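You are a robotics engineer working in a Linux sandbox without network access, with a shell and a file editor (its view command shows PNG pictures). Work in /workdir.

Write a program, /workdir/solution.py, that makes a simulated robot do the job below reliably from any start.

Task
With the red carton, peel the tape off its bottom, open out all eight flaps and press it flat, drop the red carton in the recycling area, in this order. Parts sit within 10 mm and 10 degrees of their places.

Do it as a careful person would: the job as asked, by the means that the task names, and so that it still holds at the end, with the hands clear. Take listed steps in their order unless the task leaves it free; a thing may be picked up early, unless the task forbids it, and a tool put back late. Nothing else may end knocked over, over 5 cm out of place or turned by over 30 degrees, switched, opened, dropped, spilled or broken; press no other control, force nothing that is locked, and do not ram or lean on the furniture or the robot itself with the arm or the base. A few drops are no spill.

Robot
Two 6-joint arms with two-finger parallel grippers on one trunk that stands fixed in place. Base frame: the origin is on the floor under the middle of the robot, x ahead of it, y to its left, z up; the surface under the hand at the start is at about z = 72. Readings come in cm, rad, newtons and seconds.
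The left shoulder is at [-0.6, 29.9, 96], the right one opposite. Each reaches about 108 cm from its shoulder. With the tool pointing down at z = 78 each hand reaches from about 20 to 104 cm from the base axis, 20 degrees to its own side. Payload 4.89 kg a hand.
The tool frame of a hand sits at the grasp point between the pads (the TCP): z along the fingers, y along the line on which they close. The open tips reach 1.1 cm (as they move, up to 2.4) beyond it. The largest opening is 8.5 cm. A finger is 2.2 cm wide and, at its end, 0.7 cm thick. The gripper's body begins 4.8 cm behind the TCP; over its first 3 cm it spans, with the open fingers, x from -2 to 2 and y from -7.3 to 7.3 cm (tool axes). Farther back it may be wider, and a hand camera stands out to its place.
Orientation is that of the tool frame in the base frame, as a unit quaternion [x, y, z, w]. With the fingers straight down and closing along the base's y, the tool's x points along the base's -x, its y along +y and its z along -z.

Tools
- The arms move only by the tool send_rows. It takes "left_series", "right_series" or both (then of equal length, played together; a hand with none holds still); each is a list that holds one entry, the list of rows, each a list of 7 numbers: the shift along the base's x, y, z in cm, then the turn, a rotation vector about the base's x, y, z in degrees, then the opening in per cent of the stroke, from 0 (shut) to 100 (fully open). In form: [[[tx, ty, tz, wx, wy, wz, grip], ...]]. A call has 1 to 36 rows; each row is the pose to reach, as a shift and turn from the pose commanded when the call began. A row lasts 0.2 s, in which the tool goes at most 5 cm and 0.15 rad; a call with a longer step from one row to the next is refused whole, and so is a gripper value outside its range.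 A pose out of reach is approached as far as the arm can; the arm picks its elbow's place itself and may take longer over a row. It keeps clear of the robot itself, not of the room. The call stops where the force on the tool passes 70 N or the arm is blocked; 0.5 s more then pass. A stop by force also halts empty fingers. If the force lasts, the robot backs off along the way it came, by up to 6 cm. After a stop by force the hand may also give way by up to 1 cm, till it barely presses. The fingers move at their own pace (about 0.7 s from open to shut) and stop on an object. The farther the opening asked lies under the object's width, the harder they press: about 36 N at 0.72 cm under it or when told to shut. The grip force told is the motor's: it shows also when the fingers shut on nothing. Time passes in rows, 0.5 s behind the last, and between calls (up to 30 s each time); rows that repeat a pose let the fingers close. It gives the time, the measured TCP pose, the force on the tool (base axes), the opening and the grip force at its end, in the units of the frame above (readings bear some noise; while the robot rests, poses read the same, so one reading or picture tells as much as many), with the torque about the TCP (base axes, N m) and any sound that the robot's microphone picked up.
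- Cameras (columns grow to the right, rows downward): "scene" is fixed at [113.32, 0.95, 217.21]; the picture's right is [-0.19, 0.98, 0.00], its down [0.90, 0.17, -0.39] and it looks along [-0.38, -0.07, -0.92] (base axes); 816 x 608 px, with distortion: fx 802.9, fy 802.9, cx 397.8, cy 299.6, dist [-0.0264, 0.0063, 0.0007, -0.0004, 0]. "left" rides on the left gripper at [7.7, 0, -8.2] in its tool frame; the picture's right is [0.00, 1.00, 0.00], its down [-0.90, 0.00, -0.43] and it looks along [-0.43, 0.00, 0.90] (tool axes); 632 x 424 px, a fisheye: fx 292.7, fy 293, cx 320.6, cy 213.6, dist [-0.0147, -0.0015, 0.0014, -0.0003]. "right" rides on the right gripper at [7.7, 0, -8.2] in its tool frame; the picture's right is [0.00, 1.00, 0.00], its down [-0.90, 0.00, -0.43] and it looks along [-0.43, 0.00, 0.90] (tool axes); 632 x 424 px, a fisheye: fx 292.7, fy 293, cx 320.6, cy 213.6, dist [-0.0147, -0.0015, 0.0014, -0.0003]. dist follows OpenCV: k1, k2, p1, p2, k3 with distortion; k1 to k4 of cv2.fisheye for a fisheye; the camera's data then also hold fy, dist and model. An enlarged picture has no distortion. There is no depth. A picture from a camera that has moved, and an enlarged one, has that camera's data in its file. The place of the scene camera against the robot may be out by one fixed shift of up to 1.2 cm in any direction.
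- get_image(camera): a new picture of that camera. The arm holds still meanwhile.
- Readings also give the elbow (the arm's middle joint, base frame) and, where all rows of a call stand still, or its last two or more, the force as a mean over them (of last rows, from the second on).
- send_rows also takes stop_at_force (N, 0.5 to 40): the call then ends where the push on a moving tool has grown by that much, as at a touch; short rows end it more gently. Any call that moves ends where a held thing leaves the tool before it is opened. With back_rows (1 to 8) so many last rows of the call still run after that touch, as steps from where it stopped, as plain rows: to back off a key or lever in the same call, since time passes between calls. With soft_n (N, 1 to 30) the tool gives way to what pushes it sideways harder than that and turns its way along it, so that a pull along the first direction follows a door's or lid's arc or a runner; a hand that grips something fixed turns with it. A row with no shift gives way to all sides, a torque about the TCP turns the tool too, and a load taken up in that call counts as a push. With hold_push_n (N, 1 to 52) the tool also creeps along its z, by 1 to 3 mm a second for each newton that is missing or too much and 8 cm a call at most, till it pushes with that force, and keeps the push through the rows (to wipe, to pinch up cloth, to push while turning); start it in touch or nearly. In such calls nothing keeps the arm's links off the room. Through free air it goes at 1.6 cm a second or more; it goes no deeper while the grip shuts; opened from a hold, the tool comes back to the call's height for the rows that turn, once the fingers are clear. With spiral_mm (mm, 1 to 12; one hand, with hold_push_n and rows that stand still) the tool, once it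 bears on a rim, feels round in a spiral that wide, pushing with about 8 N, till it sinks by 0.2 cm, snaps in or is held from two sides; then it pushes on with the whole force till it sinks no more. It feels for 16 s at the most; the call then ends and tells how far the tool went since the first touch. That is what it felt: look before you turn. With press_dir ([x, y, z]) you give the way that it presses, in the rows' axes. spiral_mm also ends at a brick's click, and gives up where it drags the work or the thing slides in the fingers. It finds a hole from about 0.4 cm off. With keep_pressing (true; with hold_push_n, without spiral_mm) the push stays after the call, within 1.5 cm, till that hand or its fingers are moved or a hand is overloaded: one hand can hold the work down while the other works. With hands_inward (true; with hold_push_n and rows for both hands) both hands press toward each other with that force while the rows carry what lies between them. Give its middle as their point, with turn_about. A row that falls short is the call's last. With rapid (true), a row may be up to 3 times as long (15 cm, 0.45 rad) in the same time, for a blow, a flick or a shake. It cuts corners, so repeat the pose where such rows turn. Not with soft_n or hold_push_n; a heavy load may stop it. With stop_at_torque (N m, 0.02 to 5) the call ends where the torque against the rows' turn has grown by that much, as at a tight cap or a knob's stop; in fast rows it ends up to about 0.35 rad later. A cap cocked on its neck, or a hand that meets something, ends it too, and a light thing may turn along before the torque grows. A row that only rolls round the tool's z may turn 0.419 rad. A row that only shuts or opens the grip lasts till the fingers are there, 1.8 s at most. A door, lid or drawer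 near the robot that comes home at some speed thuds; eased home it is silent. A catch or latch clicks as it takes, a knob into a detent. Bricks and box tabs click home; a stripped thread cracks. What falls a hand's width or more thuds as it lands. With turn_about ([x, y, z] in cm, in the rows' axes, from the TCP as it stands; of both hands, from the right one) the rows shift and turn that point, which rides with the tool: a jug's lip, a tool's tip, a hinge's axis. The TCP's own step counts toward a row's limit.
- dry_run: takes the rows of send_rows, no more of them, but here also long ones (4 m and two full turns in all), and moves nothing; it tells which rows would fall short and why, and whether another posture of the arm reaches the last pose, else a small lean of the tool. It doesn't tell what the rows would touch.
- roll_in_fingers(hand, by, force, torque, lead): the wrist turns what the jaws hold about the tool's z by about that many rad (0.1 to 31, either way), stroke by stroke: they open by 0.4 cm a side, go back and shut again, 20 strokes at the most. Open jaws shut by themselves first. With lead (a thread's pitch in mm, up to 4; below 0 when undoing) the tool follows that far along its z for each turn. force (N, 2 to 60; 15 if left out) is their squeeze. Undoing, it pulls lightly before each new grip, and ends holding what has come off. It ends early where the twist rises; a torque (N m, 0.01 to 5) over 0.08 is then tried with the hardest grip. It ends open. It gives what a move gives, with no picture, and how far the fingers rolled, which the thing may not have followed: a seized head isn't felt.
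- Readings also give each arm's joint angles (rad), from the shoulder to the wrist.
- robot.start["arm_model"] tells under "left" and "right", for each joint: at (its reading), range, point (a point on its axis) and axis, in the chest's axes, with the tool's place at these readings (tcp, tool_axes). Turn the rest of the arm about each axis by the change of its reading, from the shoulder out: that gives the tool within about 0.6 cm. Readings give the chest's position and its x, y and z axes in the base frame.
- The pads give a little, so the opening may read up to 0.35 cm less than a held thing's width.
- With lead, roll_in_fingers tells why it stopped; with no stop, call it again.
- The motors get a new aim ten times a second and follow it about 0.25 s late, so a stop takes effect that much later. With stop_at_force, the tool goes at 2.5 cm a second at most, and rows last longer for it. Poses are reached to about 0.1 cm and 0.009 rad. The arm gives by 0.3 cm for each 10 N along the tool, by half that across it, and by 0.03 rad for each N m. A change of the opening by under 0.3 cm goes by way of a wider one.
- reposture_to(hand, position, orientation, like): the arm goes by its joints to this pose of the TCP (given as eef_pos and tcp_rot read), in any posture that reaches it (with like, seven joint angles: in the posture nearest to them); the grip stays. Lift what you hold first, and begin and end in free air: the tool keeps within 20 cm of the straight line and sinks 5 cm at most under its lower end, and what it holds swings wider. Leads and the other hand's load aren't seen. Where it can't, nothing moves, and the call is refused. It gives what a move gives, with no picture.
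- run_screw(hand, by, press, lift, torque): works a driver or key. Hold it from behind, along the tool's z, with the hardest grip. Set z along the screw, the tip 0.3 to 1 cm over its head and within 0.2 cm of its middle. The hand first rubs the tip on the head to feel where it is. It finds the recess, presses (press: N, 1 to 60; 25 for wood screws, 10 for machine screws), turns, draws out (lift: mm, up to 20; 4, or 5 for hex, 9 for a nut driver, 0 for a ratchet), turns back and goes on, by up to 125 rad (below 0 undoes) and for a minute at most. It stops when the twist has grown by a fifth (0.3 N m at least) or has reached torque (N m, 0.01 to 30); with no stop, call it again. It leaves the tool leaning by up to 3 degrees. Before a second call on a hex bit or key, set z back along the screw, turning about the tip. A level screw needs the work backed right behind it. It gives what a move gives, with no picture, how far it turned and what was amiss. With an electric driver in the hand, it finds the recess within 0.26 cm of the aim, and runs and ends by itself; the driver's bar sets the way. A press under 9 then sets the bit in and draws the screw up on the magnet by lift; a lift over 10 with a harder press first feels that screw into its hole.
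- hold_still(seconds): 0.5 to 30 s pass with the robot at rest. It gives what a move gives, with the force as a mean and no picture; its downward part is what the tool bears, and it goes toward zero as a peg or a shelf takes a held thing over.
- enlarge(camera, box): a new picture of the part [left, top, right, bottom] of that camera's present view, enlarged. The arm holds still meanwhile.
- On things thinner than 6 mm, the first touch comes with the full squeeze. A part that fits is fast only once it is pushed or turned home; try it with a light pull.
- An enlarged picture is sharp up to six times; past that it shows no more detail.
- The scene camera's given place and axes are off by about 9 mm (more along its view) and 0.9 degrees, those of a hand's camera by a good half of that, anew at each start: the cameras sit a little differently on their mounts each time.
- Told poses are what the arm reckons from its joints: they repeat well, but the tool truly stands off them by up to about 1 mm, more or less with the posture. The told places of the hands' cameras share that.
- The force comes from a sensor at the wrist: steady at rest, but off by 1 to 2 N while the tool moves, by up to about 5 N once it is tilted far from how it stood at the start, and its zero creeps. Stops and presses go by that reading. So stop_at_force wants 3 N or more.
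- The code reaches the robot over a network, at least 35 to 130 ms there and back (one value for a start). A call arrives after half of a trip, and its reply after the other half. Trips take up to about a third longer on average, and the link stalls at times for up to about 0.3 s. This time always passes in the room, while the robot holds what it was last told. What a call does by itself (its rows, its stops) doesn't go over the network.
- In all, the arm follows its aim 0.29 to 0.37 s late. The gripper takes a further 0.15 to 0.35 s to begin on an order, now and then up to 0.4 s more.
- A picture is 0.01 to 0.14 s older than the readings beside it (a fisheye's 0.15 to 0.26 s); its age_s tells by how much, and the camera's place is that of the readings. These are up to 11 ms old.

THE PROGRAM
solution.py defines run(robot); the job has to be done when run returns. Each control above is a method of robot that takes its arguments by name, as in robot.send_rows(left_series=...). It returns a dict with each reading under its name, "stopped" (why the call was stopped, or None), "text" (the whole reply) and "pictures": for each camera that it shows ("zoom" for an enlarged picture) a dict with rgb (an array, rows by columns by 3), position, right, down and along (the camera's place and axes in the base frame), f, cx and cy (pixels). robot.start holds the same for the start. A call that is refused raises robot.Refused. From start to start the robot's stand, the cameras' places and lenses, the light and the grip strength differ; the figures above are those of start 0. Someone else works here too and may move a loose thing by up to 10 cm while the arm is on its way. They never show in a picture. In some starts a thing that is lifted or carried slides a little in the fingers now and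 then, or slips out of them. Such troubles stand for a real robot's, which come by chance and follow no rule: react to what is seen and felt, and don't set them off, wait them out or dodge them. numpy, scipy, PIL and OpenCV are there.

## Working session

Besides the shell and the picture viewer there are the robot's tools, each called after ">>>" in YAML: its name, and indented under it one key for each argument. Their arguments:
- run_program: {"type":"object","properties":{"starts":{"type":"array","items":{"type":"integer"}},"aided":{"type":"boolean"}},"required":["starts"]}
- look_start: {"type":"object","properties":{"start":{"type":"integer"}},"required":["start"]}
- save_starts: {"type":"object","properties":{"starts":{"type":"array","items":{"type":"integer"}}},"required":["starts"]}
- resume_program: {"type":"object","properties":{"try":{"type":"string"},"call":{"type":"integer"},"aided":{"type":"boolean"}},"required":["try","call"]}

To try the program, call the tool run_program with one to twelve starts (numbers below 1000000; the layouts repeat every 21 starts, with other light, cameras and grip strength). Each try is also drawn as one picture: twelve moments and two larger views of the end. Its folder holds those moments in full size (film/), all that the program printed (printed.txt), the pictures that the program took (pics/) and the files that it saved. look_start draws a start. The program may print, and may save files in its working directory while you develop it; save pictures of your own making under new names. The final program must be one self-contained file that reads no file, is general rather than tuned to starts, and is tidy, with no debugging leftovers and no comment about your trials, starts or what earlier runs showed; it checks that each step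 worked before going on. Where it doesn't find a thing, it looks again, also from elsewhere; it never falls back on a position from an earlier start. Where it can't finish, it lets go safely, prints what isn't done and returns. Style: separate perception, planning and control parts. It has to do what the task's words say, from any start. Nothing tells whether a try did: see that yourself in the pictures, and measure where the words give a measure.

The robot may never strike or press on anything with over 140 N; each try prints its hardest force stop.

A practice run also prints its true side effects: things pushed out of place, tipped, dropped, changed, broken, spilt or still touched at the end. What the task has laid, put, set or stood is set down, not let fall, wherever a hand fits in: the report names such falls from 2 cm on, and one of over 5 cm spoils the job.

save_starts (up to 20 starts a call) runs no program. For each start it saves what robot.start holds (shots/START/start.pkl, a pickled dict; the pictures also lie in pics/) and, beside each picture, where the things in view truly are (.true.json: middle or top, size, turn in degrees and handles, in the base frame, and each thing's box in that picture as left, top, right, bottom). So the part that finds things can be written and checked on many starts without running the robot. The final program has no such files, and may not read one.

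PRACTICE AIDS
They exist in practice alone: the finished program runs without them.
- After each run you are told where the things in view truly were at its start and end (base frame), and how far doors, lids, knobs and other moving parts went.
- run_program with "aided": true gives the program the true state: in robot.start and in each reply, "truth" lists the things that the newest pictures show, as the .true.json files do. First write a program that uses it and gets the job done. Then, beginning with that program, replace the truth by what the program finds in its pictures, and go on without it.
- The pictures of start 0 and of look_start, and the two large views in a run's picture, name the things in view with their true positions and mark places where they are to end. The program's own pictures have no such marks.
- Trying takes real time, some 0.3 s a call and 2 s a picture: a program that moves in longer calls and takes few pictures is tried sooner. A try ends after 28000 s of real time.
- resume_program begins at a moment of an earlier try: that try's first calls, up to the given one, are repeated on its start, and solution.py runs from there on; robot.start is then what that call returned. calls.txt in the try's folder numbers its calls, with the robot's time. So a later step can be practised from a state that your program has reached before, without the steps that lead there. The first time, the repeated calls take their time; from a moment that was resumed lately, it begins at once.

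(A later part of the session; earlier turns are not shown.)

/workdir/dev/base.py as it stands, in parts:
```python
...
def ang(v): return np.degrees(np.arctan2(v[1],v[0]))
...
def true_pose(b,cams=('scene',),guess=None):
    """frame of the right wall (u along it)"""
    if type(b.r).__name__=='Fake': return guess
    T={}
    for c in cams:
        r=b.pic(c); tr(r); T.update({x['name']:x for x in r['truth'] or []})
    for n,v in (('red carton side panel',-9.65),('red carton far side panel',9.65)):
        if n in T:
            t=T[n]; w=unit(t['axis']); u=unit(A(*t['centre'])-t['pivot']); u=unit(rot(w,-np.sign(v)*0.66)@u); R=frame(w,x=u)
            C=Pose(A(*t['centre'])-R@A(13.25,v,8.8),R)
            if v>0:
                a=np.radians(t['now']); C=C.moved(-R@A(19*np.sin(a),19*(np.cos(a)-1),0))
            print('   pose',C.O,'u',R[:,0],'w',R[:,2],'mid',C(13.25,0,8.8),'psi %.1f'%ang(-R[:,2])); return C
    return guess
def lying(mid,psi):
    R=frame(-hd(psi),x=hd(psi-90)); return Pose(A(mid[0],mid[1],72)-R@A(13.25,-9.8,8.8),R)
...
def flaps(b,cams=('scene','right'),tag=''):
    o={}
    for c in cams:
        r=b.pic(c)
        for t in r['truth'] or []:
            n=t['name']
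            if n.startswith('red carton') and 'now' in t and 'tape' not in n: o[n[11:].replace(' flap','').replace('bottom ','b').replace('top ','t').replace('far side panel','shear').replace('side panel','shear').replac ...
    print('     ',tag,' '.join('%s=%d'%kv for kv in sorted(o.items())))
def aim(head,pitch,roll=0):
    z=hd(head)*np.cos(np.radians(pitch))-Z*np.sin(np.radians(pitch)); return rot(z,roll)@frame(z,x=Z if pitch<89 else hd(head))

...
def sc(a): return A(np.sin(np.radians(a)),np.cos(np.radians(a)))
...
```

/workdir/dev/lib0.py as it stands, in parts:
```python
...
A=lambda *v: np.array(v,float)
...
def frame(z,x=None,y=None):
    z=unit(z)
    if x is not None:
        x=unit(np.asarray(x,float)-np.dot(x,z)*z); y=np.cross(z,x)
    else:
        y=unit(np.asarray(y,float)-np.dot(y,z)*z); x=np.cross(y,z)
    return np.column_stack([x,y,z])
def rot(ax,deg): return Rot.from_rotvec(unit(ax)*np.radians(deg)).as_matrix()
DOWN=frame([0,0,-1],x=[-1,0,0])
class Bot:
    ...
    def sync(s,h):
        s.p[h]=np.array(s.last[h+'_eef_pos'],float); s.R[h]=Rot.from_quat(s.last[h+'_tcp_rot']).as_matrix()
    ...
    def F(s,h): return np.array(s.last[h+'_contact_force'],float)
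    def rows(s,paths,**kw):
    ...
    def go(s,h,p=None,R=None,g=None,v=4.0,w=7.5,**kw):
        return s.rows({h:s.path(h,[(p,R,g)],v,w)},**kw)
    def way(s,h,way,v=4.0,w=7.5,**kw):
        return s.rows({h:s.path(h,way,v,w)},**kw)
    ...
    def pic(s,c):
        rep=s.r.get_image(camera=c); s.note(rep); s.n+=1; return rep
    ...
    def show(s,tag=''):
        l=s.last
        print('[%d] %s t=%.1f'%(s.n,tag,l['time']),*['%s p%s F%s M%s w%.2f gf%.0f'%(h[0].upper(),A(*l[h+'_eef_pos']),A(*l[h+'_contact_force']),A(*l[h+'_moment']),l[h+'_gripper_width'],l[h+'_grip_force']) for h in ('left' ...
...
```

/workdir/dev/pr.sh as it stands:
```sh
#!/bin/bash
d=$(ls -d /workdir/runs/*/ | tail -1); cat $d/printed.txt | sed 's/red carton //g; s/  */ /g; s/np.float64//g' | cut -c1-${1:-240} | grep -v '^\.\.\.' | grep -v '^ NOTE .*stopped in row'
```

View /workdir/v/m.jpg

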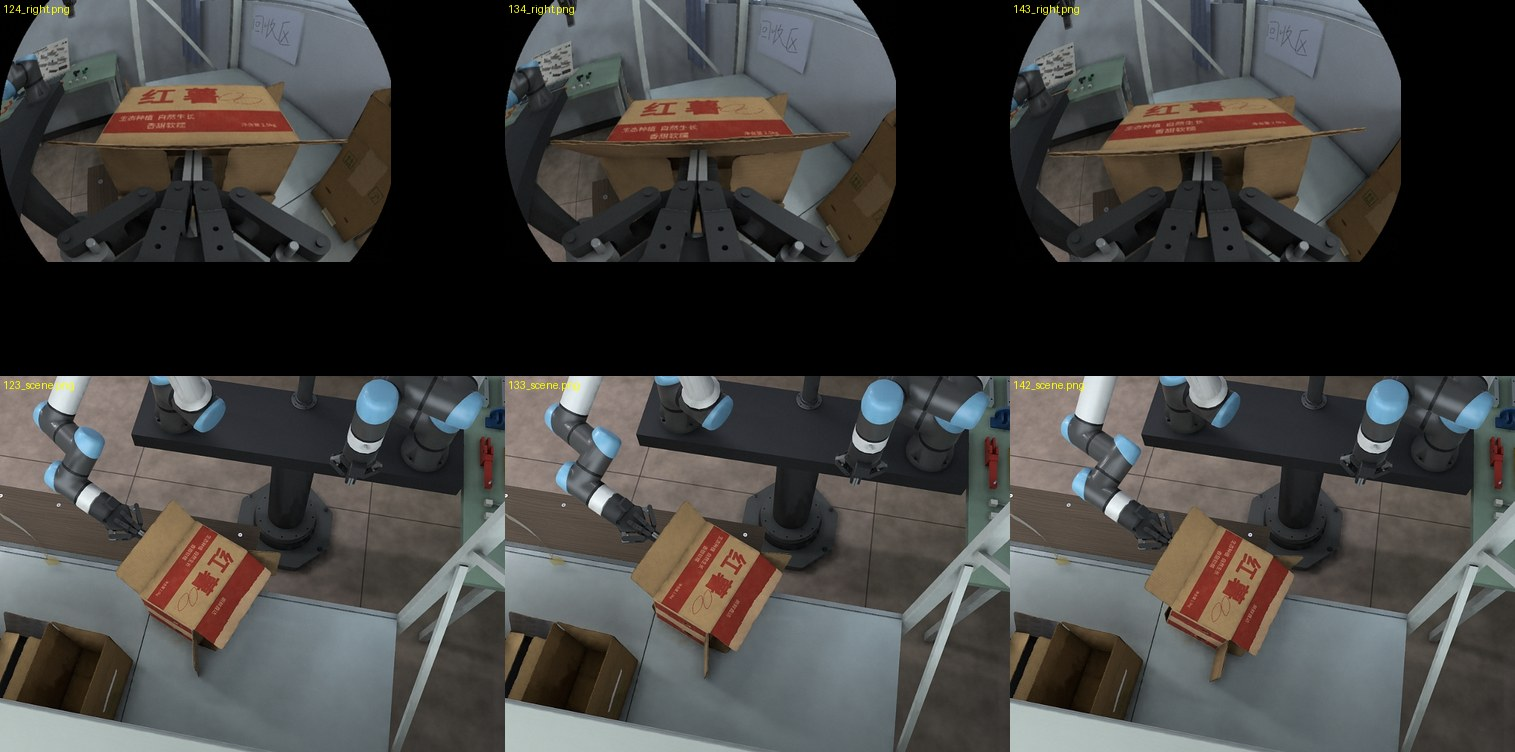

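```bash
cd /workdir/runs; for r in 004_start0 005_start1 006_start1 007_start1; do echo == $r; cat $r/printed.txt | sed 's/red carton //g; s/  */ /g; s/np.float64//g' | grep -v '^\.\.\.' | cut -c1-170 | head -70; done | head -190
```

```text
== 004_start0
dict_keys(['stopped', 'text', 'time', 'left_eef_pos', 'left_tcp_rot', 'left_contact_force', 'left_moment', 'left_gripper_width', 'left_grip_force', 'left_joint angles', '
[{'name': 'red carton', 'centre': [59.0, -21.0, 80.8], 'size': [19.0, 0.3, 16.5], 'yaw': -87.0, 'tilt': 0, 'foot_top_z': [72.5, 89.1]}, {'name': 'recycling area', 'top': 
time: 2.3
left_eef_pos: [47.25, 4.2, 117.58]
left_tcp_rot: [0.0, 1.0, 0.0, 0.0]
left_contact_force: [-0.2, 0.6, 0.2]
left_moment: [-0.08, -0.02, 0.02]
left_gripper_width: 8.53
left_grip_force: 0.1
left_joint angles: [0.499, 0.124, 0.0, 1.354, 1.478, 1.571, 0.499]
left_elbow: [10.29, 38.9, 138.19]
right_eef_pos: [34.92, -29.99, 111.95]
right_tcp_rot: [0.0, 1.0, -0.001, 0.001]
right_contact_force: [-0.1, 0.1, -0.3]
right_moment: [0.0, -0.02, 0.0]
right_gripper_width: 8.53
right_grip_force: 0.1
right_joint angles: [-0.047, -0.511, 0.0, 2.004, 1.494, 1.573, -0.047]
right_elbow: [-14.68, -40.31, 133.06]
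right joints allow a turn about the tool's z of: [2.967, -2.967]
chest position: [-0.02, 0.01, 95.99]
chest axes: [[1.0, 0.0, 0.0001], [0.0, 1.0, 0.0], [-0.0001, 0.0, 1.0]]
dict_keys(['stopped', 'text', 'time', 'left_eef_pos', 'left_tcp_rot', 'left_contact_force', 'left_moment', 'left_gripper_width', 'left_grip_force', 'left_joint angles', '
[2] t=4.2 L p[ 47.26 4.18 117.58] F[-0.2 0. 0.3] M[-0.01 -0.03 0. ] w8.53 gf0 R p[ 34.96 -21.97 100.02] F[-0.8 -0.8 -1. ] M[ 0.07 -0.17 0.11] w8.53 gf0
[3] t=5.9 L p[ 47.27 4.21 117.58] F[-0.6 0.9 0.5] M[-0.13 -0.09 0. ] w8.53 gf0 R p[ 41.98 -21.99 85.01] F[-1.1 0.1 -1. ] M[-0.01 -0.18 0.03] w8.53 gf0
taken
 {'name': 'red carton', 'centre': [59.0, -21.0, 80.8], 'size': [19.0, 0.3, 16.5], 'yaw': -87.0, 'tilt': 0, 'foot_top_z': [72.5, 89.1]}
 {'name': 'top front flap', 'centre': [55.2, -21.2, 91.9], 'handles': [[52.3, -21.3, 94.1]], 'moves': 'turns', 'axis': [-0.05, 1.0, 0.0], 'pivot': [59.0, -21.0, 89.1], 'n
 {'name': 'tape length', 'centre': [60.7, -20.9, 72.0], 'moves': 'turns', 'axis': [0.05, -1.0, 0.0], 'pivot': [62.7, -20.8, 72.0], 'now': -0.1, 'shut_open': [0.0, 165.0]}
 {'name': 'bottom front flap', 'centre': [63.8, -20.8, 72.5], 'handles': [[67.3, -20.6, 72.5]], 'moves': 'turns', 'axis': [0.05, -1.0, 0.0], 'pivot': [59.0, -21.0, 72.5],
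 {'name': 'top right flap', 'centre': [72.5, -26.3, 92.4], 'handles': [[72.4, -23.5, 94.7]], 'moves': 'turns', 'axis': [-1.0, -0.05, 0.0], 'pivot': [72.7, -30.0, 89.4], '
 {'name': 'side panel', 'centre': [72.7, -30.0, 80.8], 'handles': [[72.7, -30.0, 87.4]], 'moves': 'turns', 'axis': [0.0, 0.0, 1.0], 'pivot': [59.6, -30.5, 80.7], 'now': -
 {'name': 'far side panel', 'centre': [71.8, -10.7, 80.8], 'moves': 'turns', 'axis': [0.0, 0.0, 1.0], 'pivot': [58.7, -11.5, 80.7], 'now': 0.0, 'shut_open': [0.0, 88.0]}
 {'name': 'top left flap', 'centre': [71.9, -12.9, 93.7], 'handles': [[71.9, -14.6, 96.8]], 'moves': 'turns', 'axis': [1.0, 0.05, 0.0], 'pivot': [71.8, -10.7, 89.4], 'now
 {'name': 'tape length', 'centre': [72.2, -20.4, 72.0], 'moves': 'turns', 'axis': [0.05, -1.0, 0.0], 'pivot': [74.2, -20.3, 72.0], 'now': 0.4, 'shut_open': [0.0, 165.0]}
 {'name': 'bottom right flap', 'centre': [72.5, -25.2, 72.2], 'handles': [[72.3, -21.7, 72.2]], 'moves': 'turns', 'axis': [1.0, 0.05, 0.0], 'pivot': [72.7, -30.0, 72.2], 
 {'name': 'bottom left flap', 'centre': [72.0, -15.5, 72.2], 'handles': [[72.2, -19.1, 72.2]], 'moves': 'turns', 'axis': [-1.0, -0.05, 0.0], 'pivot': [71.8, -10.7, 72.2],
 {'name': 'bottom back flap', 'centre': [80.7, -20.0, 72.5], 'handles': [[77.1, -20.1, 72.5]], 'moves': 'turns', 'axis': [-0.05, 1.0, 0.0], 'pivot': [85.5, -19.8, 72.5], 
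 {'name': 'end panel', 'centre': [85.5, -19.7, 80.7], 'moves': 'turns', 'axis': [0.0, 0.0, 1.0], 'pivot': [85.8, -29.2, 80.7], 'now': 0.0, 'shut_open': [0.0, 88.0]}
 {'name': 'tape length', 'centre': [85.7, -19.7, 74.3], 'moves': 'turns', 'axis': [0.05, -1.0, 0.0], 'pivot': [85.7, -19.7, 76.5], 'now': 24.0, 'shut_open': [0.0, 165.0]}
{'position': array([ 30.94, -22.05, 85.38]), 'right': array([0., 1., 0.]), 'down': array([ 0.34, -0. , 0.94]), 'along': array([ 0.94, -0. , -0.34]), 'f': 836.5, 'cx': 317
 {'name': 'red carton', 'centre': [59.0, -21.0, 80.8], 'size': [19.0, 0.3, 16.5], 'yaw': -87.0, 'tilt': 0, 'foot_top_z': [72.5, 89.1]}
 {'name': 'top front flap', 'centre': [55.2, -21.2, 91.9], 'handles': [[52.3, -21.3, 94.1]], 'moves': 'turns', 'axis': [-0.05, 1.0, 0.0], 'pivot': [59.0, -21.0, 89.1], 'n
 {'name': 'tape length', 'centre': [60.7, -20.9, 72.0], 'moves': 'turns', 'axis': [0.05, -1.0, 0.0], 'pivot': [62.7, -20.8, 72.0], 'now': -0.1, 'shut_open': [0.0, 165.0]}
 {'name': 'bottom front flap', 'centre': [63.8, -20.8, 72.5], 'handles': [[67.3, -20.6, 72.5]], 'moves': 'turns', 'axis': [0.05, -1.0, 0.0], 'pivot': [59.0, -21.0, 72.5],
 {'name': 'top right flap', 'centre': [72.5, -26.3, 92.4], 'handles': [[72.4, -23.5, 94.7]], 'moves': 'turns', 'axis': [-1.0, -0.05, 0.0], 'pivot': [72.7, -30.0, 89.4], '
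 {'name': 'side panel', 'centre': [72.7, -30.0, 80.8], 'handles': [[72.7, -30.0, 87.4]], 'moves': 'turns', 'axis': [0.0, 0.0, 1.0], 'pivot': [59.6, -30.5, 80.7], 'now': -
 {'name': 'far side panel', 'centre': [71.8, -10.7, 80.8], 'moves': 'turns', 'axis': [0.0, 0.0, 1.0], 'pivot': [58.7, -11.5, 80.7], 'now': 0.0, 'shut_open': [0.0, 88.0]}
 {'name': 'top left flap', 'centre': [71.9, -12.9, 93.7], 'handles': [[71.9, -14.6, 96.8]], 'moves': 'turns', 'axis': [1.0, 0.05, 0.0], 'pivot': [71.8, -10.7, 89.4], 'now
 {'name': 'tape length', 'centre': [72.2, -20.4, 72.0], 'moves': 'turns', 'axis': [0.05, -1.0, 0.0], 'pivot': [74.2, -20.3, 72.0], 'now': 0.4, 'shut_open': [0.0, 165.0]}
 {'name': 'bottom right flap', 'centre': [72.5, -25.2, 72.2], 'handles': [[72.3, -21.7, 72.2]], 'moves': 'turns', 'axis': [1.0, 0.05, 0.0], 'pivot': [72.7, -30.0, 72.2], 
 {'name': 'bottom left flap', 'centre': [72.0, -15.5, 72.2], 'handles': [[72.2, -19.1, 72.2]], 'moves': 'turns', 'axis': [-1.0, -0.05, 0.0], 'pivot': [71.8, -10.7, 72.2],
 {'name': 'bottom back flap', 'centre': [80.7, -20.0, 72.5], 'handles': [[77.1, -20.1, 72.5]], 'moves': 'turns', 'axis': [-0.05, 1.0, 0.0], 'pivot': [85.5, -19.8, 72.5], 
 {'name': 'end panel', 'centre': [85.5, -19.7, 80.7], 'moves': 'turns', 'axis': [0.0, 0.0, 1.0], 'pivot': [85.8, -29.2, 80.7], 'now': 0.0, 'shut_open': [0.0, 88.0]}
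[6] t=7.2 L p[ 47.26 4.21 117.58] F[-1. 0.5 0.4] M[-0.08 -0.16 0.01] w8.53 gf0 R p[ 42.73 -23.94 83.82] F[-0.9 -0.4 -1.4] M[ 0.07 -0.21 0.04] w8.53 gf0
 {'name': 'red carton', 'centre': [59.0, -21.0, 80.8], 'size': [19.0, 0.3, 16.5], 'yaw': -87.0, 'tilt': 0, 'foot_top_z': [72.5, 89.1]}
 {'name': 'top front flap', 'centre': [55.2, -21.2, 91.9], 'handles': [[52.3, -21.3, 94.1]], 'moves': 'turns', 'axis': [-0.05, 1.0, 0.0], 'pivot': [59.0, -21.0, 89.1], 'n
 {'name': 'tape length', 'centre': [60.7, -20.9, 72.0], 'moves': 'turns', 'axis': [0.05, -1.0, 0.0], 'pivot': [62.7, -20.8, 72.0], 'now': -0.1, 'shut_open': [0.0, 165.0]}
 {'name': 'bottom front flap', 'centre': [63.8, -20.8, 72.5], 'handles': [[67.3, -20.6, 72.5]], 'moves': 'turns', 'axis': [0.05, -1.0, 0.0], 'pivot': [59.0, -21.0, 72.5],
 {'name': 'side panel', 'centre': [72.7, -30.0, 80.8], 'handles': [[72.7, -30.0, 87.4]], 'moves': 'turns', 'axis': [0.0, 0.0, 1.0], 'pivot': [59.6, -30.5, 80.7], 'now': -
 {'name': 'top right flap', 'centre': [72.5, -26.3, 92.4], 'handles': [[72.4, -23.5, 94.7]], 'moves': 'turns', 'axis': [-1.0, -0.05, 0.0], 'pivot': [72.7, -30.0, 89.4], '
 {'name': 'bottom right flap', 'centre': [72.5, -25.2, 72.2], 'handles': [[72.3, -21.7, 72.2]], 'moves': 'turns', 'axis': [1.0, 0.05, 0.0], 'pivot': [72.7, -30.0, 72.2], 
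 {'name': 'tape length', 'centre': [72.2, -20.4, 72.0], 'moves': 'turns', 'axis': [0.05, -1.0, 0.0], 'pivot': [74.2, -20.3, 72.0], 'now': 0.4, 'shut_open': [0.0, 165.0]}
 {'name': 'far side panel', 'centre': [71.8, -10.7, 80.8], 'moves': 'turns', 'axis': [0.0, 0.0, 1.0], 'pivot': [58.7, -11.5, 80.7], 'now': 0.0, 'shut_open': [0.0, 88.0]}
 {'name': 'bottom left flap', 'centre': [72.0, -15.5, 72.2], 'handles': [[72.2, -19.1, 72.2]], 'moves': 'turns', 'axis': [-1.0, -0.05, 0.0], 'pivot': [71.8, -10.7, 72.2],
 {'name': 'top left flap', 'centre': [71.9, -12.9, 93.7], 'handles': [[71.9, -14.6, 96.8]], 'moves': 'turns', 'axis': [1.0, 0.05, 0.0], 'pivot': [71.8, -10.7, 89.4], 'now
 {'name': 'bottom back flap', 'centre': [80.7, -20.0, 72.5], 'handles': [[77.1, -20.1, 72.5]], 'moves': 'turns', 'axis': [-0.05, 1.0, 0.0], 'pivot': [85.5, -19.8, 72.5], 
 {'name': 'end panel', 'centre': [85.5, -19.7, 80.7], 'moves': 'turns', 'axis': [0.0, 0.0, 1.0], 'pivot': [85.8, -29.2, 80.7], 'now': 0.0, 'shut_open': [0.0, 88.0]}
 {'name': 'tape length', 'centre': [85.7, -19.7, 74.3], 'moves': 'turns', 'axis': [0.05, -1.0, 0.0], 'pivot': [85.7, -19.7, 76.5], 'now': 24.0, 'shut_open': [0.0, 165.0]}
[8] t=8.2 L p[ 47.26 4.2 117.58] F[-0.3 0.6 0.5] M[-0.09 -0.05 0.02] w8.53 gf0 R p[ 42.73 -23.92 83.8 ] F[-1.3 -0.2 -1.3] M[ 0.07 -0.23 0.02] w8.53 gf0
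== 005_start1
 {'name': 'red carton', 'centre': [54.0, -11.0, 80.8], 'size': [19.0, 0.3, 16.5], 'yaw': -87.0, 'tilt': 0, 'foot_top_z': [72.5, 89.1]}
 {'name': 'top front flap', 'centre': [50.2, -11.2, 91.9], 'handles': [[47.3, -11.3, 94.1]], 'moves': 'turns', 'axis': [-0.05, 1.0, 0.0], 'pivot': [54.0, -11.0, 89.1], 'n
 {'name': 'top right flap', 'centre': [67.5, -16.3, 92.4], 'handles': [[67.4, -13.5, 94.7]], 'moves': 'turns', 'axis': [-1.0, -0.05, 0.0], 'pivot': [67.7, -20.0, 89.4], '
 {'name': 'top left flap', 'centre': [66.9, -2.9, 93.7], 'handles': [[66.9, -4.6, 96.8]], 'moves': 'turns', 'axis': [1.0, 0.05, 0.0], 'pivot': [66.8, -0.7, 89.4], 'now': 
 {'name': 'side panel', 'centre': [67.7, -20.0, 80.8], 'handles': [[67.7, -20.0, 87.4]], 'moves': 'turns', 'axis': [0.0, 0.0, 1.0], 'pivot': [54.6, -20.5, 80.7], 'now': -
 {'name': 'top back flap', 'centre': [82.8, -9.7, 93.3], 'handles': [[84.5, -9.6, 96.4]], 'moves': 'turns', 'axis': [0.05, -1.0, 0.0], 'pivot': [80.5, -9.8, 89.1], 'now':
 {'name': 'far side panel', 'centre': [66.8, -0.7, 80.8], 'moves': 'turns', 'axis': [0.0, 0.0, 1.0], 'pivot': [53.7, -1.5, 80.7], 'now': 0.0, 'shut_open': [0.0, 88.0]}
[2] t=3.2 L p[ 70.01 19.99 109.98] F[-0.5 -0.1 0.1] M[-0.01 -0.08 0. ] w8.51 gf0 R p[ 51.19 -22.75 116.72] F[ 0.4 0.4 -0.3] M[-0.05 0.06 0. ] w8.51 gf0
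[3] t=5.3 L p[86.91 11.52 97.06] F[-0.2 0.3 0. ] M[-0.05 -0.04 0.02] w8.51 gf0 R p[ 51.2 -22.73 116.7 ] F[ 0.6 0.9 -0.2] M[-0.11 0.11 -0.01] w8.51 gf0
time: 5.3
left_eef_pos: [86.91, 11.52, 97.06]
left_tcp_rot: [0.895, 0.432, -0.102, 0.046]
left_contact_force: [-0.2, 0.3, 0.0]
left_moment: [-0.05, -0.04, 0.02]
left_gripper_width: 8.51
left_grip_force: 0.0
left_joint angles: [0.15, 1.21, 0.0, 0.084, 1.175, 1.381, -2.105]
left_elbow: [45.2, 35.3, 111.0]
left hand out of reach, approached as far as the arm can: row 7 (row 7: joint 3 at its end (1 is at the shoulder); short by 4.0 cm and 0.122 rad)
right_eef_pos: [51.2, -22.73, 116.7]
right_tcp_rot: [0.0, 1.0, 0.0, 0.0]
right_contact_force: [0.6, 0.9, -0.2]
right_moment: [-0.11, 0.11, -0.01]
right_gripper_width: 8.51
right_grip_force: 0.1
right_joint angles: [0.126, -0.044, 0.0, 1.552, 1.508, 1.571, 0.127]
right_elbow: [4.11, -41.5, 138.49]
left joints allow a turn about the tool's z of: [0.873, -5.061]
chest position: [0.0, 0.0, 96.0]
chest axes: [[1.0, 0.0, 0.0001], [0.0, 1.0, 0.0], [-0.0001, 0.0, 1.0]]
[4] t=6.9 L p[86.91 4.51 84.06] F[-0.4 -0.2 -0.1] M[ 0.02 -0.05 0.03] w8.51 gf0 R p[ 51.19 -22.74 116.7 ] F[ 0.6 0.1 -0.2] M[ 0. 0.09 -0.02] w8.51 gf0
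time: 6.9
left_eef_pos: [86.91, 4.51, 84.06]
left_tcp_rot: [0.895, 0.431, -0.102, 0.045]
left_contact_force: [-0.4, -0.2, -0.1]
left_moment: [0.02, -0.05, 0.03]
left_gripper_width: 8.51
left_grip_force: 0.0
left_joint angles: [0.229, 1.269, 0.0, 0.3, 1.466, 1.372, -2.025]
left_elbow: [45.41, 32.12, 108.61]
right_eef_pos: [51.19, -22.74, 116.7]
right_tcp_rot: [0.0, 1.0, 0.0, 0.0]
right_contact_force: [0.6, 0.1, -0.2]
right_moment: [0.0, 0.09, -0.02]
right_gripper_width: 8.51
right_grip_force: 0.0
right_joint angles: [0.127, -0.044, 0.0, 1.552, 1.508, 1.571, 0.127]
right_elbow: [4.11, -41.5, 138.49]
left joints allow a turn about the tool's z of: [1.047, -5.061]
chest position: [0.0, -0.01, 96.0]
chest axes: [[1.0, -0.0001, -0.0001], [0.0001, 1.0, 0.0001], [0.0001, -0.0001, 1.0]]
 {'name': 'red carton', 'centre': [54.0, -11.0, 80.8], 'size': [19.0, 0.3, 16.5], 'yaw': -87.0, 'tilt': 0, 'foot_top_z': [72.5, 89.1]}
 {'name': 'end panel', 'centre': [80.5, -9.7, 80.7], 'moves': 'turns', 'axis': [0.0, 0.0, 1.0], 'pivot': [80.8, -19.3, 80.7], 'now': 0.0, 'shut_open': [0.0, 88.0]}
 {'name': 'tape', 'centre': [81.1, -9.7, 77.6], 'size': [4.8, 1.2, 2.2], 'yaw': -90.0, 'tilt': 0, 'foot_top_z': [76.6, 78.7]}
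 {'name': 'top back flap', 'centre': [82.8, -9.7, 93.3], 'handles': [[84.5, -9.6, 96.4]], 'moves': 'turns', 'axis': [0.05, -1.0, 0.0], 'pivot': [80.5, -9.8, 89.1], 'now':
 {'name': 'tape length', 'centre': [80.7, -9.8, 74.3], 'moves': 'turns', 'axis': [0.05, -1.0, 0.0], 'pivot': [80.7, -9.8, 76.5], 'now': 24.0, 'shut_open': [0.0, 165.0]}
 {'name': 'far side panel', 'centre': [66.8, -0.7, 80.8], 'moves': 'turns', 'axis': [0.0, 0.0, 1.0], 'pivot': [53.7, -1.5, 80.7], 'now': 0.0, 'shut_open': [0.0, 88.0]}
 {'name': 'bottom back flap', 'centre': [75.7, -10.0, 72.5], 'handles': [[72.1, -10.2, 72.5]], 'moves': 'turns', 'axis': [-0.05, 1.0, 0.0], 'pivot': [80.5, -9.8, 72.5], '
 {'name': 'top left flap', 'centre': [66.9, -2.9, 93.7], 'handles': [[66.9, -4.6, 96.8]], 'moves': 'turns', 'axis': [1.0, 0.05, 0.0], 'pivot': [66.8, -0.7, 89.4], 'now': 
 {'name': 'bottom left flap', 'centre': [67.0, -5.5, 72.2], 'handles': [[67.2, -9.1, 72.2]], 'moves': 'turns', 'axis': [-1.0, -0.05, 0.0], 'pivot': [66.8, -0.8, 72.2], 'n
 {'name': 'top front flap', 'centre': [50.2, -11.2, 91.9], 'handles': [[47.3, -11.3, 94.1]], 'moves': 'turns', 'axis': [-0.05, 1.0, 0.0], 'pivot': [54.0, -11.0, 89.1], 'n
 {'name': 'top right flap', 'centre': [67.5, -16.3, 92.4], 'handles': [[67.4, -13.5, 94.7]], 'moves': 'turns', 'axis': [-1.0, -0.05, 0.0], 'pivot': [67.7, -20.0, 89.4], '
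 {'name': 'side panel', 'centre': [67.7, -20.0, 80.8], 'handles': [[67.7, -20.0, 87.4]], 'moves': 'turns', 'axis': [0.0, 0.0, 1.0], 'pivot': [54.6, -20.5, 80.7], 'now': -
 {'name': 'bottom front flap', 'centre': [58.8, -10.8, 72.5], 'handles': [[62.3, -10.6, 72.5]], 'moves': 'turns', 'axis': [0.05, -1.0, 0.0], 'pivot': [54.0, -11.0, 72.5],
[7] t=9.2 L p[82.92 7.52 80.16] F[ 0. -0.6 -0.2] M[ 0.07 -0.03 0. ] w8.51 gf0 R p[ 51.2 -22.72 116.7 ] F[ 0.6 -0.1 0. ] M[ 0.04 0.09 -0.01] w8.51 gf0
time: 9.2
left_eef_pos: [82.92, 7.52, 80.16]
left_tcp_rot: [0.646, 0.725, -0.172, 0.166]
left_contact_force: [0.0, -0.6, -0.2]
left_moment: [0.07, -0.03, 0.0]
== 006_start1
[4] at 35 t=7.4 L p[ 51.31 22.54 112.65] F[ 0.2 -0.1 0.5] M[0. 0.01 0.01] w8.51 gf0 R p[ 67.13 -13.31 97.11] F[ 0.5 0.5 -0.6] M[-0.04 0.06 -0.01] w0.00 gf30
 bottom_back=90 bottom_front=90 bottom_left=90 end_panel=0 far_side_panel=-0 c[54.0, -11.0, 80.8] yaw-87.0 tilt0 tape c[81.1, -9.7, 77.6] yaw-90.0 tilt0 side_panel=-0 tap
 bottom_back=90 bottom_front=90 bottom_left=90 end_panel=0 far_side_panel=0 c[54.0, -11.0, 80.8] yaw-87.0 tilt0 tape c[81.1, -9.7, 77.6] yaw-90.0 tilt0 side_panel=-0 tape
[8] at 20 t=11.4 L p[ 51.3 22.54 112.66] F[ 0.1 -0.4 0.3] M[0.06 0. 0.02] w8.51 gf0 R p[ 67.19 -15.5 98.21] F[ 0.5 0.5 -0.1] M[-0.04 0.06 -0.02] w0.00 gf30
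 bottom_back=90 bottom_front=90 bottom_left=90 bottom_right=90 end_panel=0 far_side_panel=-0 c[54.0, -11.0, 80.8] yaw-87.0 tilt0 tape c[81.1, -9.7, 77.6] yaw-90.0 tilt0 s
 bottom_back=90 bottom_front=90 bottom_left=90 end_panel=0 far_side_panel=0 c[54.0, -11.0, 80.8] yaw-87.0 tilt0 tape c[81.1, -9.7, 77.6] yaw-90.0 tilt0 side_panel=-0 tape
[12] at 0 t=16.3 L p[ 51.31 22.55 112.66] F[ 0. -0.6 0.4] M[ 0.07 -0.01 0.01] w8.51 gf0 R p[ 67.37 -18.75 98.83] F[1. 0.6 0. ] M[-0.03 0.16 -0.01] w0.00 gf30
 bottom_back=90 bottom_front=90 bottom_right=90 end_panel=0 far_side_panel=-0 c[54.0, -11.0, 80.8] yaw-87.0 tilt0 tape c[81.1, -9.7, 77.6] yaw-90.0 tilt0 side_panel=-0 ta
 bottom_back=90 bottom_front=90 bottom_left=90 end_panel=0 far_side_panel=0 c[54.0, -11.0, 80.8] yaw-87.0 tilt0 tape c[81.1, -9.7, 77.6] yaw-90.0 tilt0 side_panel=-0 tape
[16] at -30 t=22.5 L p[ 51.3 22.55 112.66] F[-0.4 0.2 0.3] M[-0.03 -0.07 0. ] w8.51 gf0 R p[ 67.57 -22.26 97.89] F[ 0.6 0.9 -0.1] M[-0.1 0.07 -0.02] w0.00 gf30
 bottom_front=90 bottom_right=90 end_panel=0 far_side_panel=-0 c[54.0, -11.0, 80.8] yaw-87.0 tilt0 tape c[81.1, -9.8, 77.6] yaw-90.0 tilt0 side_panel=-0 tape_length=0 top
 bottom_back=90 bottom_front=90 bottom_left=90 bottom_right=90 end_panel=0 far_side_panel=0 c[54.0, -11.0, 80.8] yaw-87.0 tilt0 tape c[81.1, -9.7, 77.6] yaw-90.0 tilt0 si
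[20] at -60 t=30.1 L p[ 51.3 22.55 112.66] F[0. 0. 0.6] M[-0.01 -0.02 0.01] w8.51 gf0 R p[ 67.71 -24.85 95.33] F[0.4 0.4 0.1] M[-0.03 0.08 0.01] w0.00 gf30
 bottom_back=90 bottom_front=90 bottom_right=90 end_panel=0 far_side_panel=-0 c[54.0, -11.0, 80.8] yaw-87.0 tilt0 tape c[81.1, -9.8, 77.6] yaw-90.0 tilt0 side_panel=-0 ta
 bottom_back=90 bottom_front=90 bottom_left=90 bottom_right=90 end_panel=0 far_side_panel=0 c[54.0, -11.0, 80.8] yaw-87.0 tilt0 tape c[81.1, -9.7, 77.6] yaw-90.0 tilt0 si
[24] at -90 t=39.2 L p[ 51.3 22.55 112.65] F[ 0.3 -0.4 0.3] M[0.05 0.04 0.01] w8.51 gf0 R p[ 67.75 -25.72 91.82] F[ 0.4 0.7 -0.1] M[-0.1 0.08 0.01] w0.00 gf32
 bottom_back=90 bottom_front=90 bottom_right=90 end_panel=0 c[54.0, -11.0, 80.8] yaw-87.0 tilt0 tape c[81.1, -9.8, 77.6] yaw-90.0 tilt0 side_panel=-0 tape_length=0 top_ba
 bottom_back=90 bottom_front=90 bottom_left=90 bottom_right=90 end_panel=0 far_side_panel=0 c[54.0, -11.0, 80.8] yaw-87.0 tilt0 tape c[81.1, -9.7, 77.6] yaw-90.0 tilt0 si
[28] at -120 t=50.0 L p[ 51.3 22.55 112.66] F[-0.6 -0.4 0.5] M[ 0.05 -0.08 0.03] w8.51 gf0 R p[ 67.66 -24.79 88.35] F[ 0.4 -0.1 0.5] M[0.03 0.05 0. ] w0.00 gf30
 bottom_back=90 bottom_front=90 bottom_right=90 end_panel=-0 c[54.0, -11.0, 80.8] yaw-87.0 tilt0 tape c[81.1, -9.7, 77.6] yaw-90.0 tilt0 side_panel=0 tape_length=0 top_ba
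 bottom_back=90 bottom_front=90 bottom_left=90 bottom_right=90 end_panel=0 far_side_panel=0 c[54.0, -11.0, 80.8] yaw-87.0 tilt0 tape c[81.1, -9.7, 77.6] yaw-90.0 tilt0 si
 bottom_back=90 bottom_front=90 bottom_left=90 bottom_right=90 end_panel=0 far_side_panel=0 c[54.0, -11.0, 80.8] yaw-87.0 tilt0 tape c[81.1, -9.7, 77.6] yaw-90.0 tilt0 si
== 007_start1
[4] t=10.8 L p[ 51.3 22.55 112.66] F[-0.1 -0.2 -0.2] M[ 0.03 -0.02 0.02] w8.51 gf0 R p[ 67.71 -25.32 89.41] F[ 1.2 -0.1 0.5] M[0.01 0.19 0.01] w0.00 gf30
 bottom_back=90 bottom_front=90 bottom_right=90 end_panel=0 c[54.0, -11.0, 80.8] yaw-87.0 tilt0 tape c[81.1, -9.7, 77.6] yaw-90.0 tilt0 side_panel=-0 tape_length=0 top_ba
[8] t=17.6 L p[ 51.3 22.55 112.66] F[ 0.3 -0.2 0.4] M[0.03 0.02 0.01] w8.51 gf0 R p[ 67.58 -22.85 85.51] F[0.7 0.1 0.2] M[-0.02 0.11 -0.01] w8.51 gf0
 bottom_back=90 bottom_front=90 bottom_left=90 bottom_right=90 end_panel=0 c[54.0, -11.0, 80.8] yaw-87.0 tilt0 tape c[81.1, -9.7, 77.6] yaw-90.0 tilt0 side_panel=-0 tape_
[11] g70 t=20.1 L p[ 51.3 22.54 112.66] F[ 0.1 -0.4 0.3] M[0.05 0.01 0.01] w8.51 gf0 R p[ 67.54 -22.45 85.53] F[ 0.9 -0.3 0.4] M[ 0.05 0.11 -0.02] w5.91 gf0
 bottom_back=90 bottom_front=90 bottom_left=90 bottom_right=90 end_panel=-0 c[54.0, -11.2, 80.8] yaw-87.0 tilt0 tape c[81.1, -9.8, 77.6] yaw-90.0 tilt0 side_panel=0 tape_
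[14] g50 t=22.6 L p[ 51.3 22.55 112.66] F[-0.3 0. -0.1] M[ 0. -0.05 0.01] w8.51 gf0 R p[ 67.52 -21.61 85.64] F[0.8 0.9 3.4] M[ 0.01 0.1 -0.01] w4.28 gf1
 bottom_back=90 bottom_front=90 bottom_left=90 bottom_right=90 end_panel=-0 c[54.0, -10.9, 80.8] yaw-87.0 tilt0 tape c[81.1, -9.5, 77.7] yaw-90.0 tilt0 side_panel=0 tape_
[17] g30 t=25.5 L p[ 51.3 22.55 112.66] F[ 0.1 -0.4 -0.1] M[ 0.05 -0.01 0.01] w8.51 gf0 R p[ 67.5 -20.77 85.45] F[ 0.9 0.4 -0.3] M[-0.06 0.15 0.01] w2.52 gf0
 bottom_back=90 bottom_front=90 bottom_left=90 bottom_right=90 end_panel=0 far_side_panel=0 c[53.9, -10.9, 80.8] yaw-87.0 tilt0 tape c[81.1, -9.4, 77.6] yaw-90.0 tilt0 si
[20] g20 t=28.0 L p[ 51.3 22.55 112.66] F[-0.1 -0.4 0. ] M[ 0.06 -0.01 0.02] w8.51 gf0 R p[ 67.43 -20.39 85.48] F[ 1.1 0. -0.4] M[ 0.01 0.15 -0.01] w1.76 gf0
 bottom_back=90 bottom_front=90 bottom_left=90 bottom_right=90 end_panel=0 far_side_panel=0 c[53.9, -10.8, 80.8] yaw-87.0 tilt0 tape c[81.1, -9.4, 77.6] yaw-90.0 tilt0 si
[23] g10 t=30.5 L p[ 51.3 22.55 112.66] F[ 0.2 -0.3 0.1] M[0.04 0.02 0.02] w8.51 gf0 R p[ 67.5 -20.15 85.5 ] F[0.6 0.5 0. ] M[-0.01 0.11 0. ] w1.40 gf26
 bottom_back=90 bottom_front=90 bottom_left=90 bottom_right=90 end_panel=0 far_side_panel=-0 c[53.9, -10.7, 80.8] yaw-87.0 tilt0 tape c[81.1, -9.3, 77.6] yaw-90.0 tilt0 s
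[26] g0 t=32.4 L p[ 51.3 22.55 112.65] F[-0.2 -0.3 0. ] M[ 0.03 -0.03 0.01] w8.51 gf0 R p[ 67.5 -20.15 85.5 ] F[0.7 0.6 0. ] M[-0.04 0.12 0.03] w1.40 gf25
 bottom_back=90 bottom_front=90 bottom_left=90 bottom_right=90 end_panel=0 far_side_panel=-0 c[53.9, -10.7, 80.8] yaw-87.0 tilt0 tape c[81.1, -9.3, 77.6] yaw-90.0 tilt0 s
[0.6, 0.4, -0.1] [-0.03, 0.09, 0.02]
[29] t=37.0 L p[ 51.3 22.55 112.65] F[0.2 0.1 0.3] M[-0.01 0.03 0.01] w8.51 gf0 R p[ 67.49 -20.16 97.5 ] F[ 0.7 0.2 -2.6] M[-0.21 0.09 0. ] w1.40 gf25
 bottom_back=90 bottom_front=90 bottom_left=90 bottom_right=90 end_panel=-0 far_side_panel=-0 c[53.9, -10.7, 92.8] yaw-87.0 tilt1 tape c[81.1, -9.3, 89.6] yaw-90.0 tilt1 
[0.4, 0.7, -2.6] [-0.28, 0.05, -0.02]
[31] t=41.5 L p[ 51.3 22.55 112.66] F[ 0.1 -0.4 0.1] M[0.06 0.01 0.01] w8.51 gf0 R p[ 67.47 -20.15 85.49] F[ 0.6 0.4 -1.1] M[-0.17 0.12 -0.04] w1.40 gf26
 bottom_back=90 bottom_front=90 bottom_left=90 bottom_right=90 end_panel=-0 far_side_panel=0 c[53.9, -10.6, 80.8] yaw-87.0 tilt0 tape c[81.1, -9.3, 77.7] yaw-90.0 tilt0 s
[34] t=45.4 L p[ 51.3 22.54 112.66] F[ 0. -0.4 0. ] M[ 0.04 -0.01 0.01] w8.51 gf0 R p[ 67.45 -20.19 100.48] F[ 0.6 -0.1 -0.6] M[ 0.03 0.09 -0.01] w5.12 gf0
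 bottom_front=90 bottom_right=90 end_panel=0 far_side_panel=0 c[53.9, -10.7, 80.8] yaw-87.0 tilt0 tape c[81.1, -9.3, 77.6] yaw-90.0 tilt0 side_panel=-0 tape_length=0 top_
```

```bash
cd /workdir/runs; for r in 006_start1 007_start1; do echo == $r; grep -o 'at -\?[0-9]* t=[0-9.]*\|top_right=-\?[0-9]*\|\] t=[0-9.]*' $r/printed.txt | tr '\n' ' '; echo; done; sed -n '/def run/,$p' 006_start1/solution.py | head -24; for r in 008 009 010 011 012; do echo; echo == $r;  grep -o 'top_left=-\?[0-9]*\|tleft=-\?[0-9]*\| t=[0-9.]*' ${r}_start0/printed.txt | sed 's/top_left=//; s/tleft=//' | tr '\n' ' ' | cut -c1-500; done
```

```text
== 006_start1
at 35 t=7.4 top_right=36 top_right=36 at 20 t=11.4 top_right=21 top_right=36 at 0 t=16.3 top_right=1 top_right=36 at -30 t=22.5 top_right=-29 top_right=-17 at -60 t=30.1 top_right=-60 top_right=-60 at -90 t=39.2 top_right=-92 top_right=-92 at -120 t=50.0 top_right=-135 top_right=-134 top_right=-134 
== 007_start1
top_right=-122 top_right=-126 top_right=-138 top_right=-148 top_right=-161 top_right=-168 top_right=-170 top_right=-170 top_right=-170 top_right=-170 top_right=-159 
def run(robot):
    b=Bot(robot)
    c=b.truth['red carton']; Rc=rot([0,0,1],2.8); O=A(*c['centre'][:2],72)
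    W=lambda u,v,w: O+Rc@A(u,v,w)
    R=Rc@frame([0,0,-1],x=[0,-1,0])
    def tcp(a):
        a=np.radians(a)
        if a>0: v,w=-9.65+9.5*np.sin(a),17.4+9.5*np.cos(a)-2.5
        else: v,w=-9.65+7*np.sin(a),17.4+7*np.cos(a)
        return W(13,v+1.1+0.15,w+2.4)
    b.go('right',W(13,0,40),R,0); b.go('right',tcp(65)+A(0,0,8)); b.go('right',tcp(65))
    for tgt in (35,20,0,-30,-60,-90,-120):
        a0=65
        b.way('right',[(tcp(a),None,None) for a in np.linspace(a0,tgt,int((a0-tgt)/8)+2)]); b.show('at %d'%tgt); tr(b.pic('scene'))
        b.way('right',[(tcp(a),None,None) for a in np.linspace(tgt,a0,int((a0-tgt)/8)+2)]); tr(b.pic('scene'))
    robot.hold_still(seconds=20); tr(b.pic('scene'))
    b.go('right',W(13,0,40))

== 008
 t=18.1  t=23.5  t=28.2 28  t=30.2 28  t=32.8 28  t=33.8 28  t=35.4  t=36.3  t=37.3 28  t=38.6  t=39.7  t=40.6 28  t=41.8  t=42.9  t=44.0 28  t=45.0  t=45.9  t=46.9 28  t=48.5  t=49.6  t=50.8 30  t=51.8  t=52.7  t=53.6 30  t=54.7  t=55.6  t=56.5 30  t=57.5  t=58.4 

== 009

== 010
27  t=9.7  t=17.7  t=27.3  t=33.6 0  t=38.5 -50  t=42.5 -91  t=60.9  t=62.4 -25  t=67.8 -23  t=70.2 -23  t=73.4 -22  t=75.6  t=76.5  t=77.4  t=78.3  t=79.2 -22  t=80.3  t=81.2  t=82.2  t=83.3 -20  t=84.5  t=85.8  t=87.1  t=88.4 -16  t=89.6  t=90.7  t=91.8  t=92.8  t=93.7  t=94.6  t=95.5  t=96.4  t=97.3  t=98.2  t=99.2  t=100.1  t=101.0 -4  t=102.0  t=102.9  t=103.8  t=104.8  t=105.7  t=106.6  t=107.6  t=108.5  t=109.4  t=110.3 6  t=111.3  t=112.2  t=113.7 28 

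== 011
 t=61.1 -22  t=67.2 -18  t=69.7 -16  t=72.8 -13 20 

== 012
20  t=177.0 21 21 21 22 22 22 22 22 22 22 22 22 23 
```

```bash
cd /workdir/dev; cat > base2.py <<'EOF'
def FK(b): return type(b.r).__name__=='Fake'
def tipat(C,R,u,v,w): return (C(u,v,w)-2.35*R[:,2],R,0)
def fl(b,C,h='right'): return np.round(C.R.T@b.F(h),1)
def side_flaps(b,C):
    h='right'; hu=ang(-C.R[:,0])
    R=aim(hu+40,50,180)
    def lead(R,u,v,w):
        x=R[:,0]*np.sign(R[2,0]); y=R[:,1]*np.sign(-R[:,1]@C.R[:,2])
        return (C(u,v,w)-2.35*R[:,2]-1.1*x-0.7*y,R,0)
    b.way(h,[(C(33,24,-8),R,0),lead(R,29,0,-1.5)]); b.pic(h)
    b.way(h,[lead(R,27,0,-0.3),lead(R,26.1,0,-0.3)],v=0.4); print('in',fl(b,C)); flaps(b,(h,))
    b.way(h,[lead(R,25.6,0,-1.2),lead(R,25.0,0.3,-2.6)],v=0.4); print('out',fl(b,C)); flaps(b,(h,))
    R=aim(hu+10,45,180)
    b.way(h,[lead(R,24.0,0.5,-3.2)],v=0.5); print('turn',fl(b,C)); flaps(b,(h,))
    def up(a): # finger under the upper flap
        s,c=sc(a); return lead(R,24,9.65-7*s-2.6*c,0.2-7*c-0.6+0.6*c)
    b.way(h,[up(a) for a in np.linspace(55,0,9)]); print('up',fl(b,C)); flaps(b,(h,'scene'))
    b.way(h,[up(a) for a in np.linspace(-7,-28,4)]); print('up',fl(b,C)); flaps(b,(h,'scene'))
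    R2=aim(hu+10,60,180)
    b.way(h,[up(0),lead(R,24,1,-5),lead(R2,24,0.5,-1.8)]); print('mid',fl(b,C)); flaps(b,(h,))
    def dn(a):
        s,c=sc(a); return lead(R2,23.5,-9.65+7.3*s+1.8*c,0.2-7.3*c-0.3)
    b.way(h,[dn(a) for a in np.linspace(70,0,10)]); print('down',fl(b,C)); flaps(b,(h,))
    b.way(h,[lead(R2,30,-3,-8),lead(R2,30,10,-16)]); flaps(b,(h,'scene'))
def end_flap(b,C,sg):
    h='right'; u0=13.25+sg*13.25
    R=aim(ang(C.R[:,2])+sg*45,20,0); R=rot(R[:,2],90)@R
    if R[:,0]@C.R[:,2]>0: R=rot(R[:,2],180)@R
    T=lambda u,w: tipat(C,R,u,-2.5,w)
    b.way(h,[tipat(C,R,13.25-sg*4,4,-17),T(13.25-sg*3,-8),T(13.25-sg*1,-1),T(13.25+sg*3,3),T(13.25+sg*4.8,3.7)]); print(fl(b,C)); flaps(b,(h,))
    def P(a):
        s,c=sc(a); return T(u0-sg*(8*s+1.5*c),0.5-8*c+1.5*s)
    b.way(h,[P(a) for a in np.linspace(98,40,8)]); print(fl(b,C)); flaps(b,(h,))
    b.way(h,[P(a) for a in np.linspace(32,-30,8)]); print(fl(b,C)); flaps(b,(h,))
    b.way(h,[P(10),tipat(C,R,13.25,0,-14)]); flaps(b,(h,))
def shear(b,C,u,w):
    h='left'; p0=b.p[h].copy()
    P=lambda a: (p0+C.R@A(19*sc(a)[0],19*(sc(a)[1]-1),0),None,0)
    for a0,a1 in ((0,15),(15,35),(35,55),(55,70),(70,80),(80,86)):
        r=b.way(h,[P(a) for a in np.linspace(a0,a1,6)[1:]]); print('shear',a1,fl(b,C,h)); flaps(b,('scene','right'))
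        if r['stopped']: break
EOF
cat > x.py <<'EOF'
def FAKE_AT():
    C=lying((65.18,-20.2),-118.1); return {'left':(C(18,9.8,8.5)+2.4*Z,frame(-Z,x=-C.R[:,2])),'right':(A(50,-55,105),DOWN)}
def run(robot):
    b=Bot(robot)
    C=true_pose(b,guess=lying((65.18,-20.2),-118.1))
    b.rows({'left':[(b.p['left'],b.R['left'],0)]*6},hold_push_n=14,keep_pressing=True); b.sync('left'); b.show('press')
    side_flaps(b,C); print('CALL',b.n)
    end_flap(b,C,-1); print('CALL',b.n); b.go('right',C(13.25,8,-18),aim(ang(C.R[:,2]),35,0)); end_flap(b,C,1); print('CALL',b.n)
    b.go('right',C(20,20,-25),aim(ang(C.R[:,2]),45,0)); true_pose(b)
    shear(b,C,18,8.5); print('CALL',b.n)
    b.go('left',b.p['left']+15*Z); flaps(b,('scene','left','right'))
    print('.'*2500)
EOF
cat lib0.py base.py base2.py x.py > ../solution.py; python3 fake.py 0 | grep -i call | cut -c1-200
```

```text
     call 1 l q[ 38  48  51  99  90 100] err0.000 dq0.00 s1.00
     call 2 r q[  9  26 156 222  88  -2] err0.000 dq0.25 s0.97 rself=6(fore/w3)
     call 3 r q[  7  26 152 218  87  -4] err0.000 dq0.01 s1.00 rself=6(fore/w3)
     call 4 r q[  2  25 154 219  84  -8] err0.000 dq0.01 s0.99 rself=6(fore/w3)
     call 5 r q[ 19  29 146 214 115  28] err0.000 dq0.13 s0.90 rself=6(fore/w3)
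     call 6 r q[ 14  11 151 202 112  24] err0.000 dq0.08 s0.91
     call 7 r q[ 15   3 148 191 113  25] err0.000 dq0.05 s0.92
     call 8 r q[ 15  17 141 183 106  30] err0.000 dq0.30 s0.92
     call 9 r q[  8  35 148 210 103  23] err0.000 dq0.12 s0.96
     call 10 r q[ -1 -30 157 156  98  14] err0.000 dq0.23 s0.96
CALL 22
  !! call 11 r q[ -9  59 128 255  66 -99] err1.486 dq0.90 s0.42 rtab=-1(body) rself=-4(upper/w3)
  !! call 12 r q[ -23   59  133  257   53 -106] err0.000 dq0.04 s0.79 rtab=2(w2) rself=3(fore/w3)
  !! call 13 r q[ -28   58  123  243   48 -109] err0.000 dq0.03 s0.74 rtab=2(w2) rself=3(fore/w3)
  !! call 14 r q[ -45   64  152  268   34 -123] err0.000 dq0.10 s0.56 rtab=2(w2) rself=3(fore/w3)
CALL 30
  !! call 15 r q[ -46    8  133  117   39 -175] err2.172 dq0.34 s0.30 rself=2(fore/w3)
  !! call 16 r q[-17  42  99  85  39 -63] err3.101 dq3.01 s0.59 rtab=4(body)
     call 17 r q[-25  38 107  84  46 -69] err0.000 dq0.03 s0.63 rtab=4(body)
     call 18 r q[-28  31 123  91  48 -71] err0.000 dq0.04 s0.73 rtab=4(body)
     call 19 r q[-35  40  97  72  54 -75] err0.000 dq0.08 s0.75 rtab=4(body)
CALL 39
     call 20 r q[-57 -18 128  84  52  53] err0.000 dq0.15 s0.70
     call 21 l q[ 39  41  65 106  90 101] err0.000 dq0.05 s1.00
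     call 22 l q[ 40  35  79 114  90 102] err0.000 dq0.06 s1.00
     call 23 l q[ 41  33  91 124  90 103] err0.000 dq0.04 s1.00
     call 24 l q[ 41  34  97 131  90 103] err0.000 dq0.02 s1.00
     call 25 l q[ 41  36  99 135  90 103] err0.000 dq0.02 s1.00
     call 26 l q[ 41  38 100 138  90 103] err0.000 dq0.01 s1.00
CALL 58
     call 27 l q[ 41  25  94 119  90 103] err0.000 dq0.09 s1.00
```

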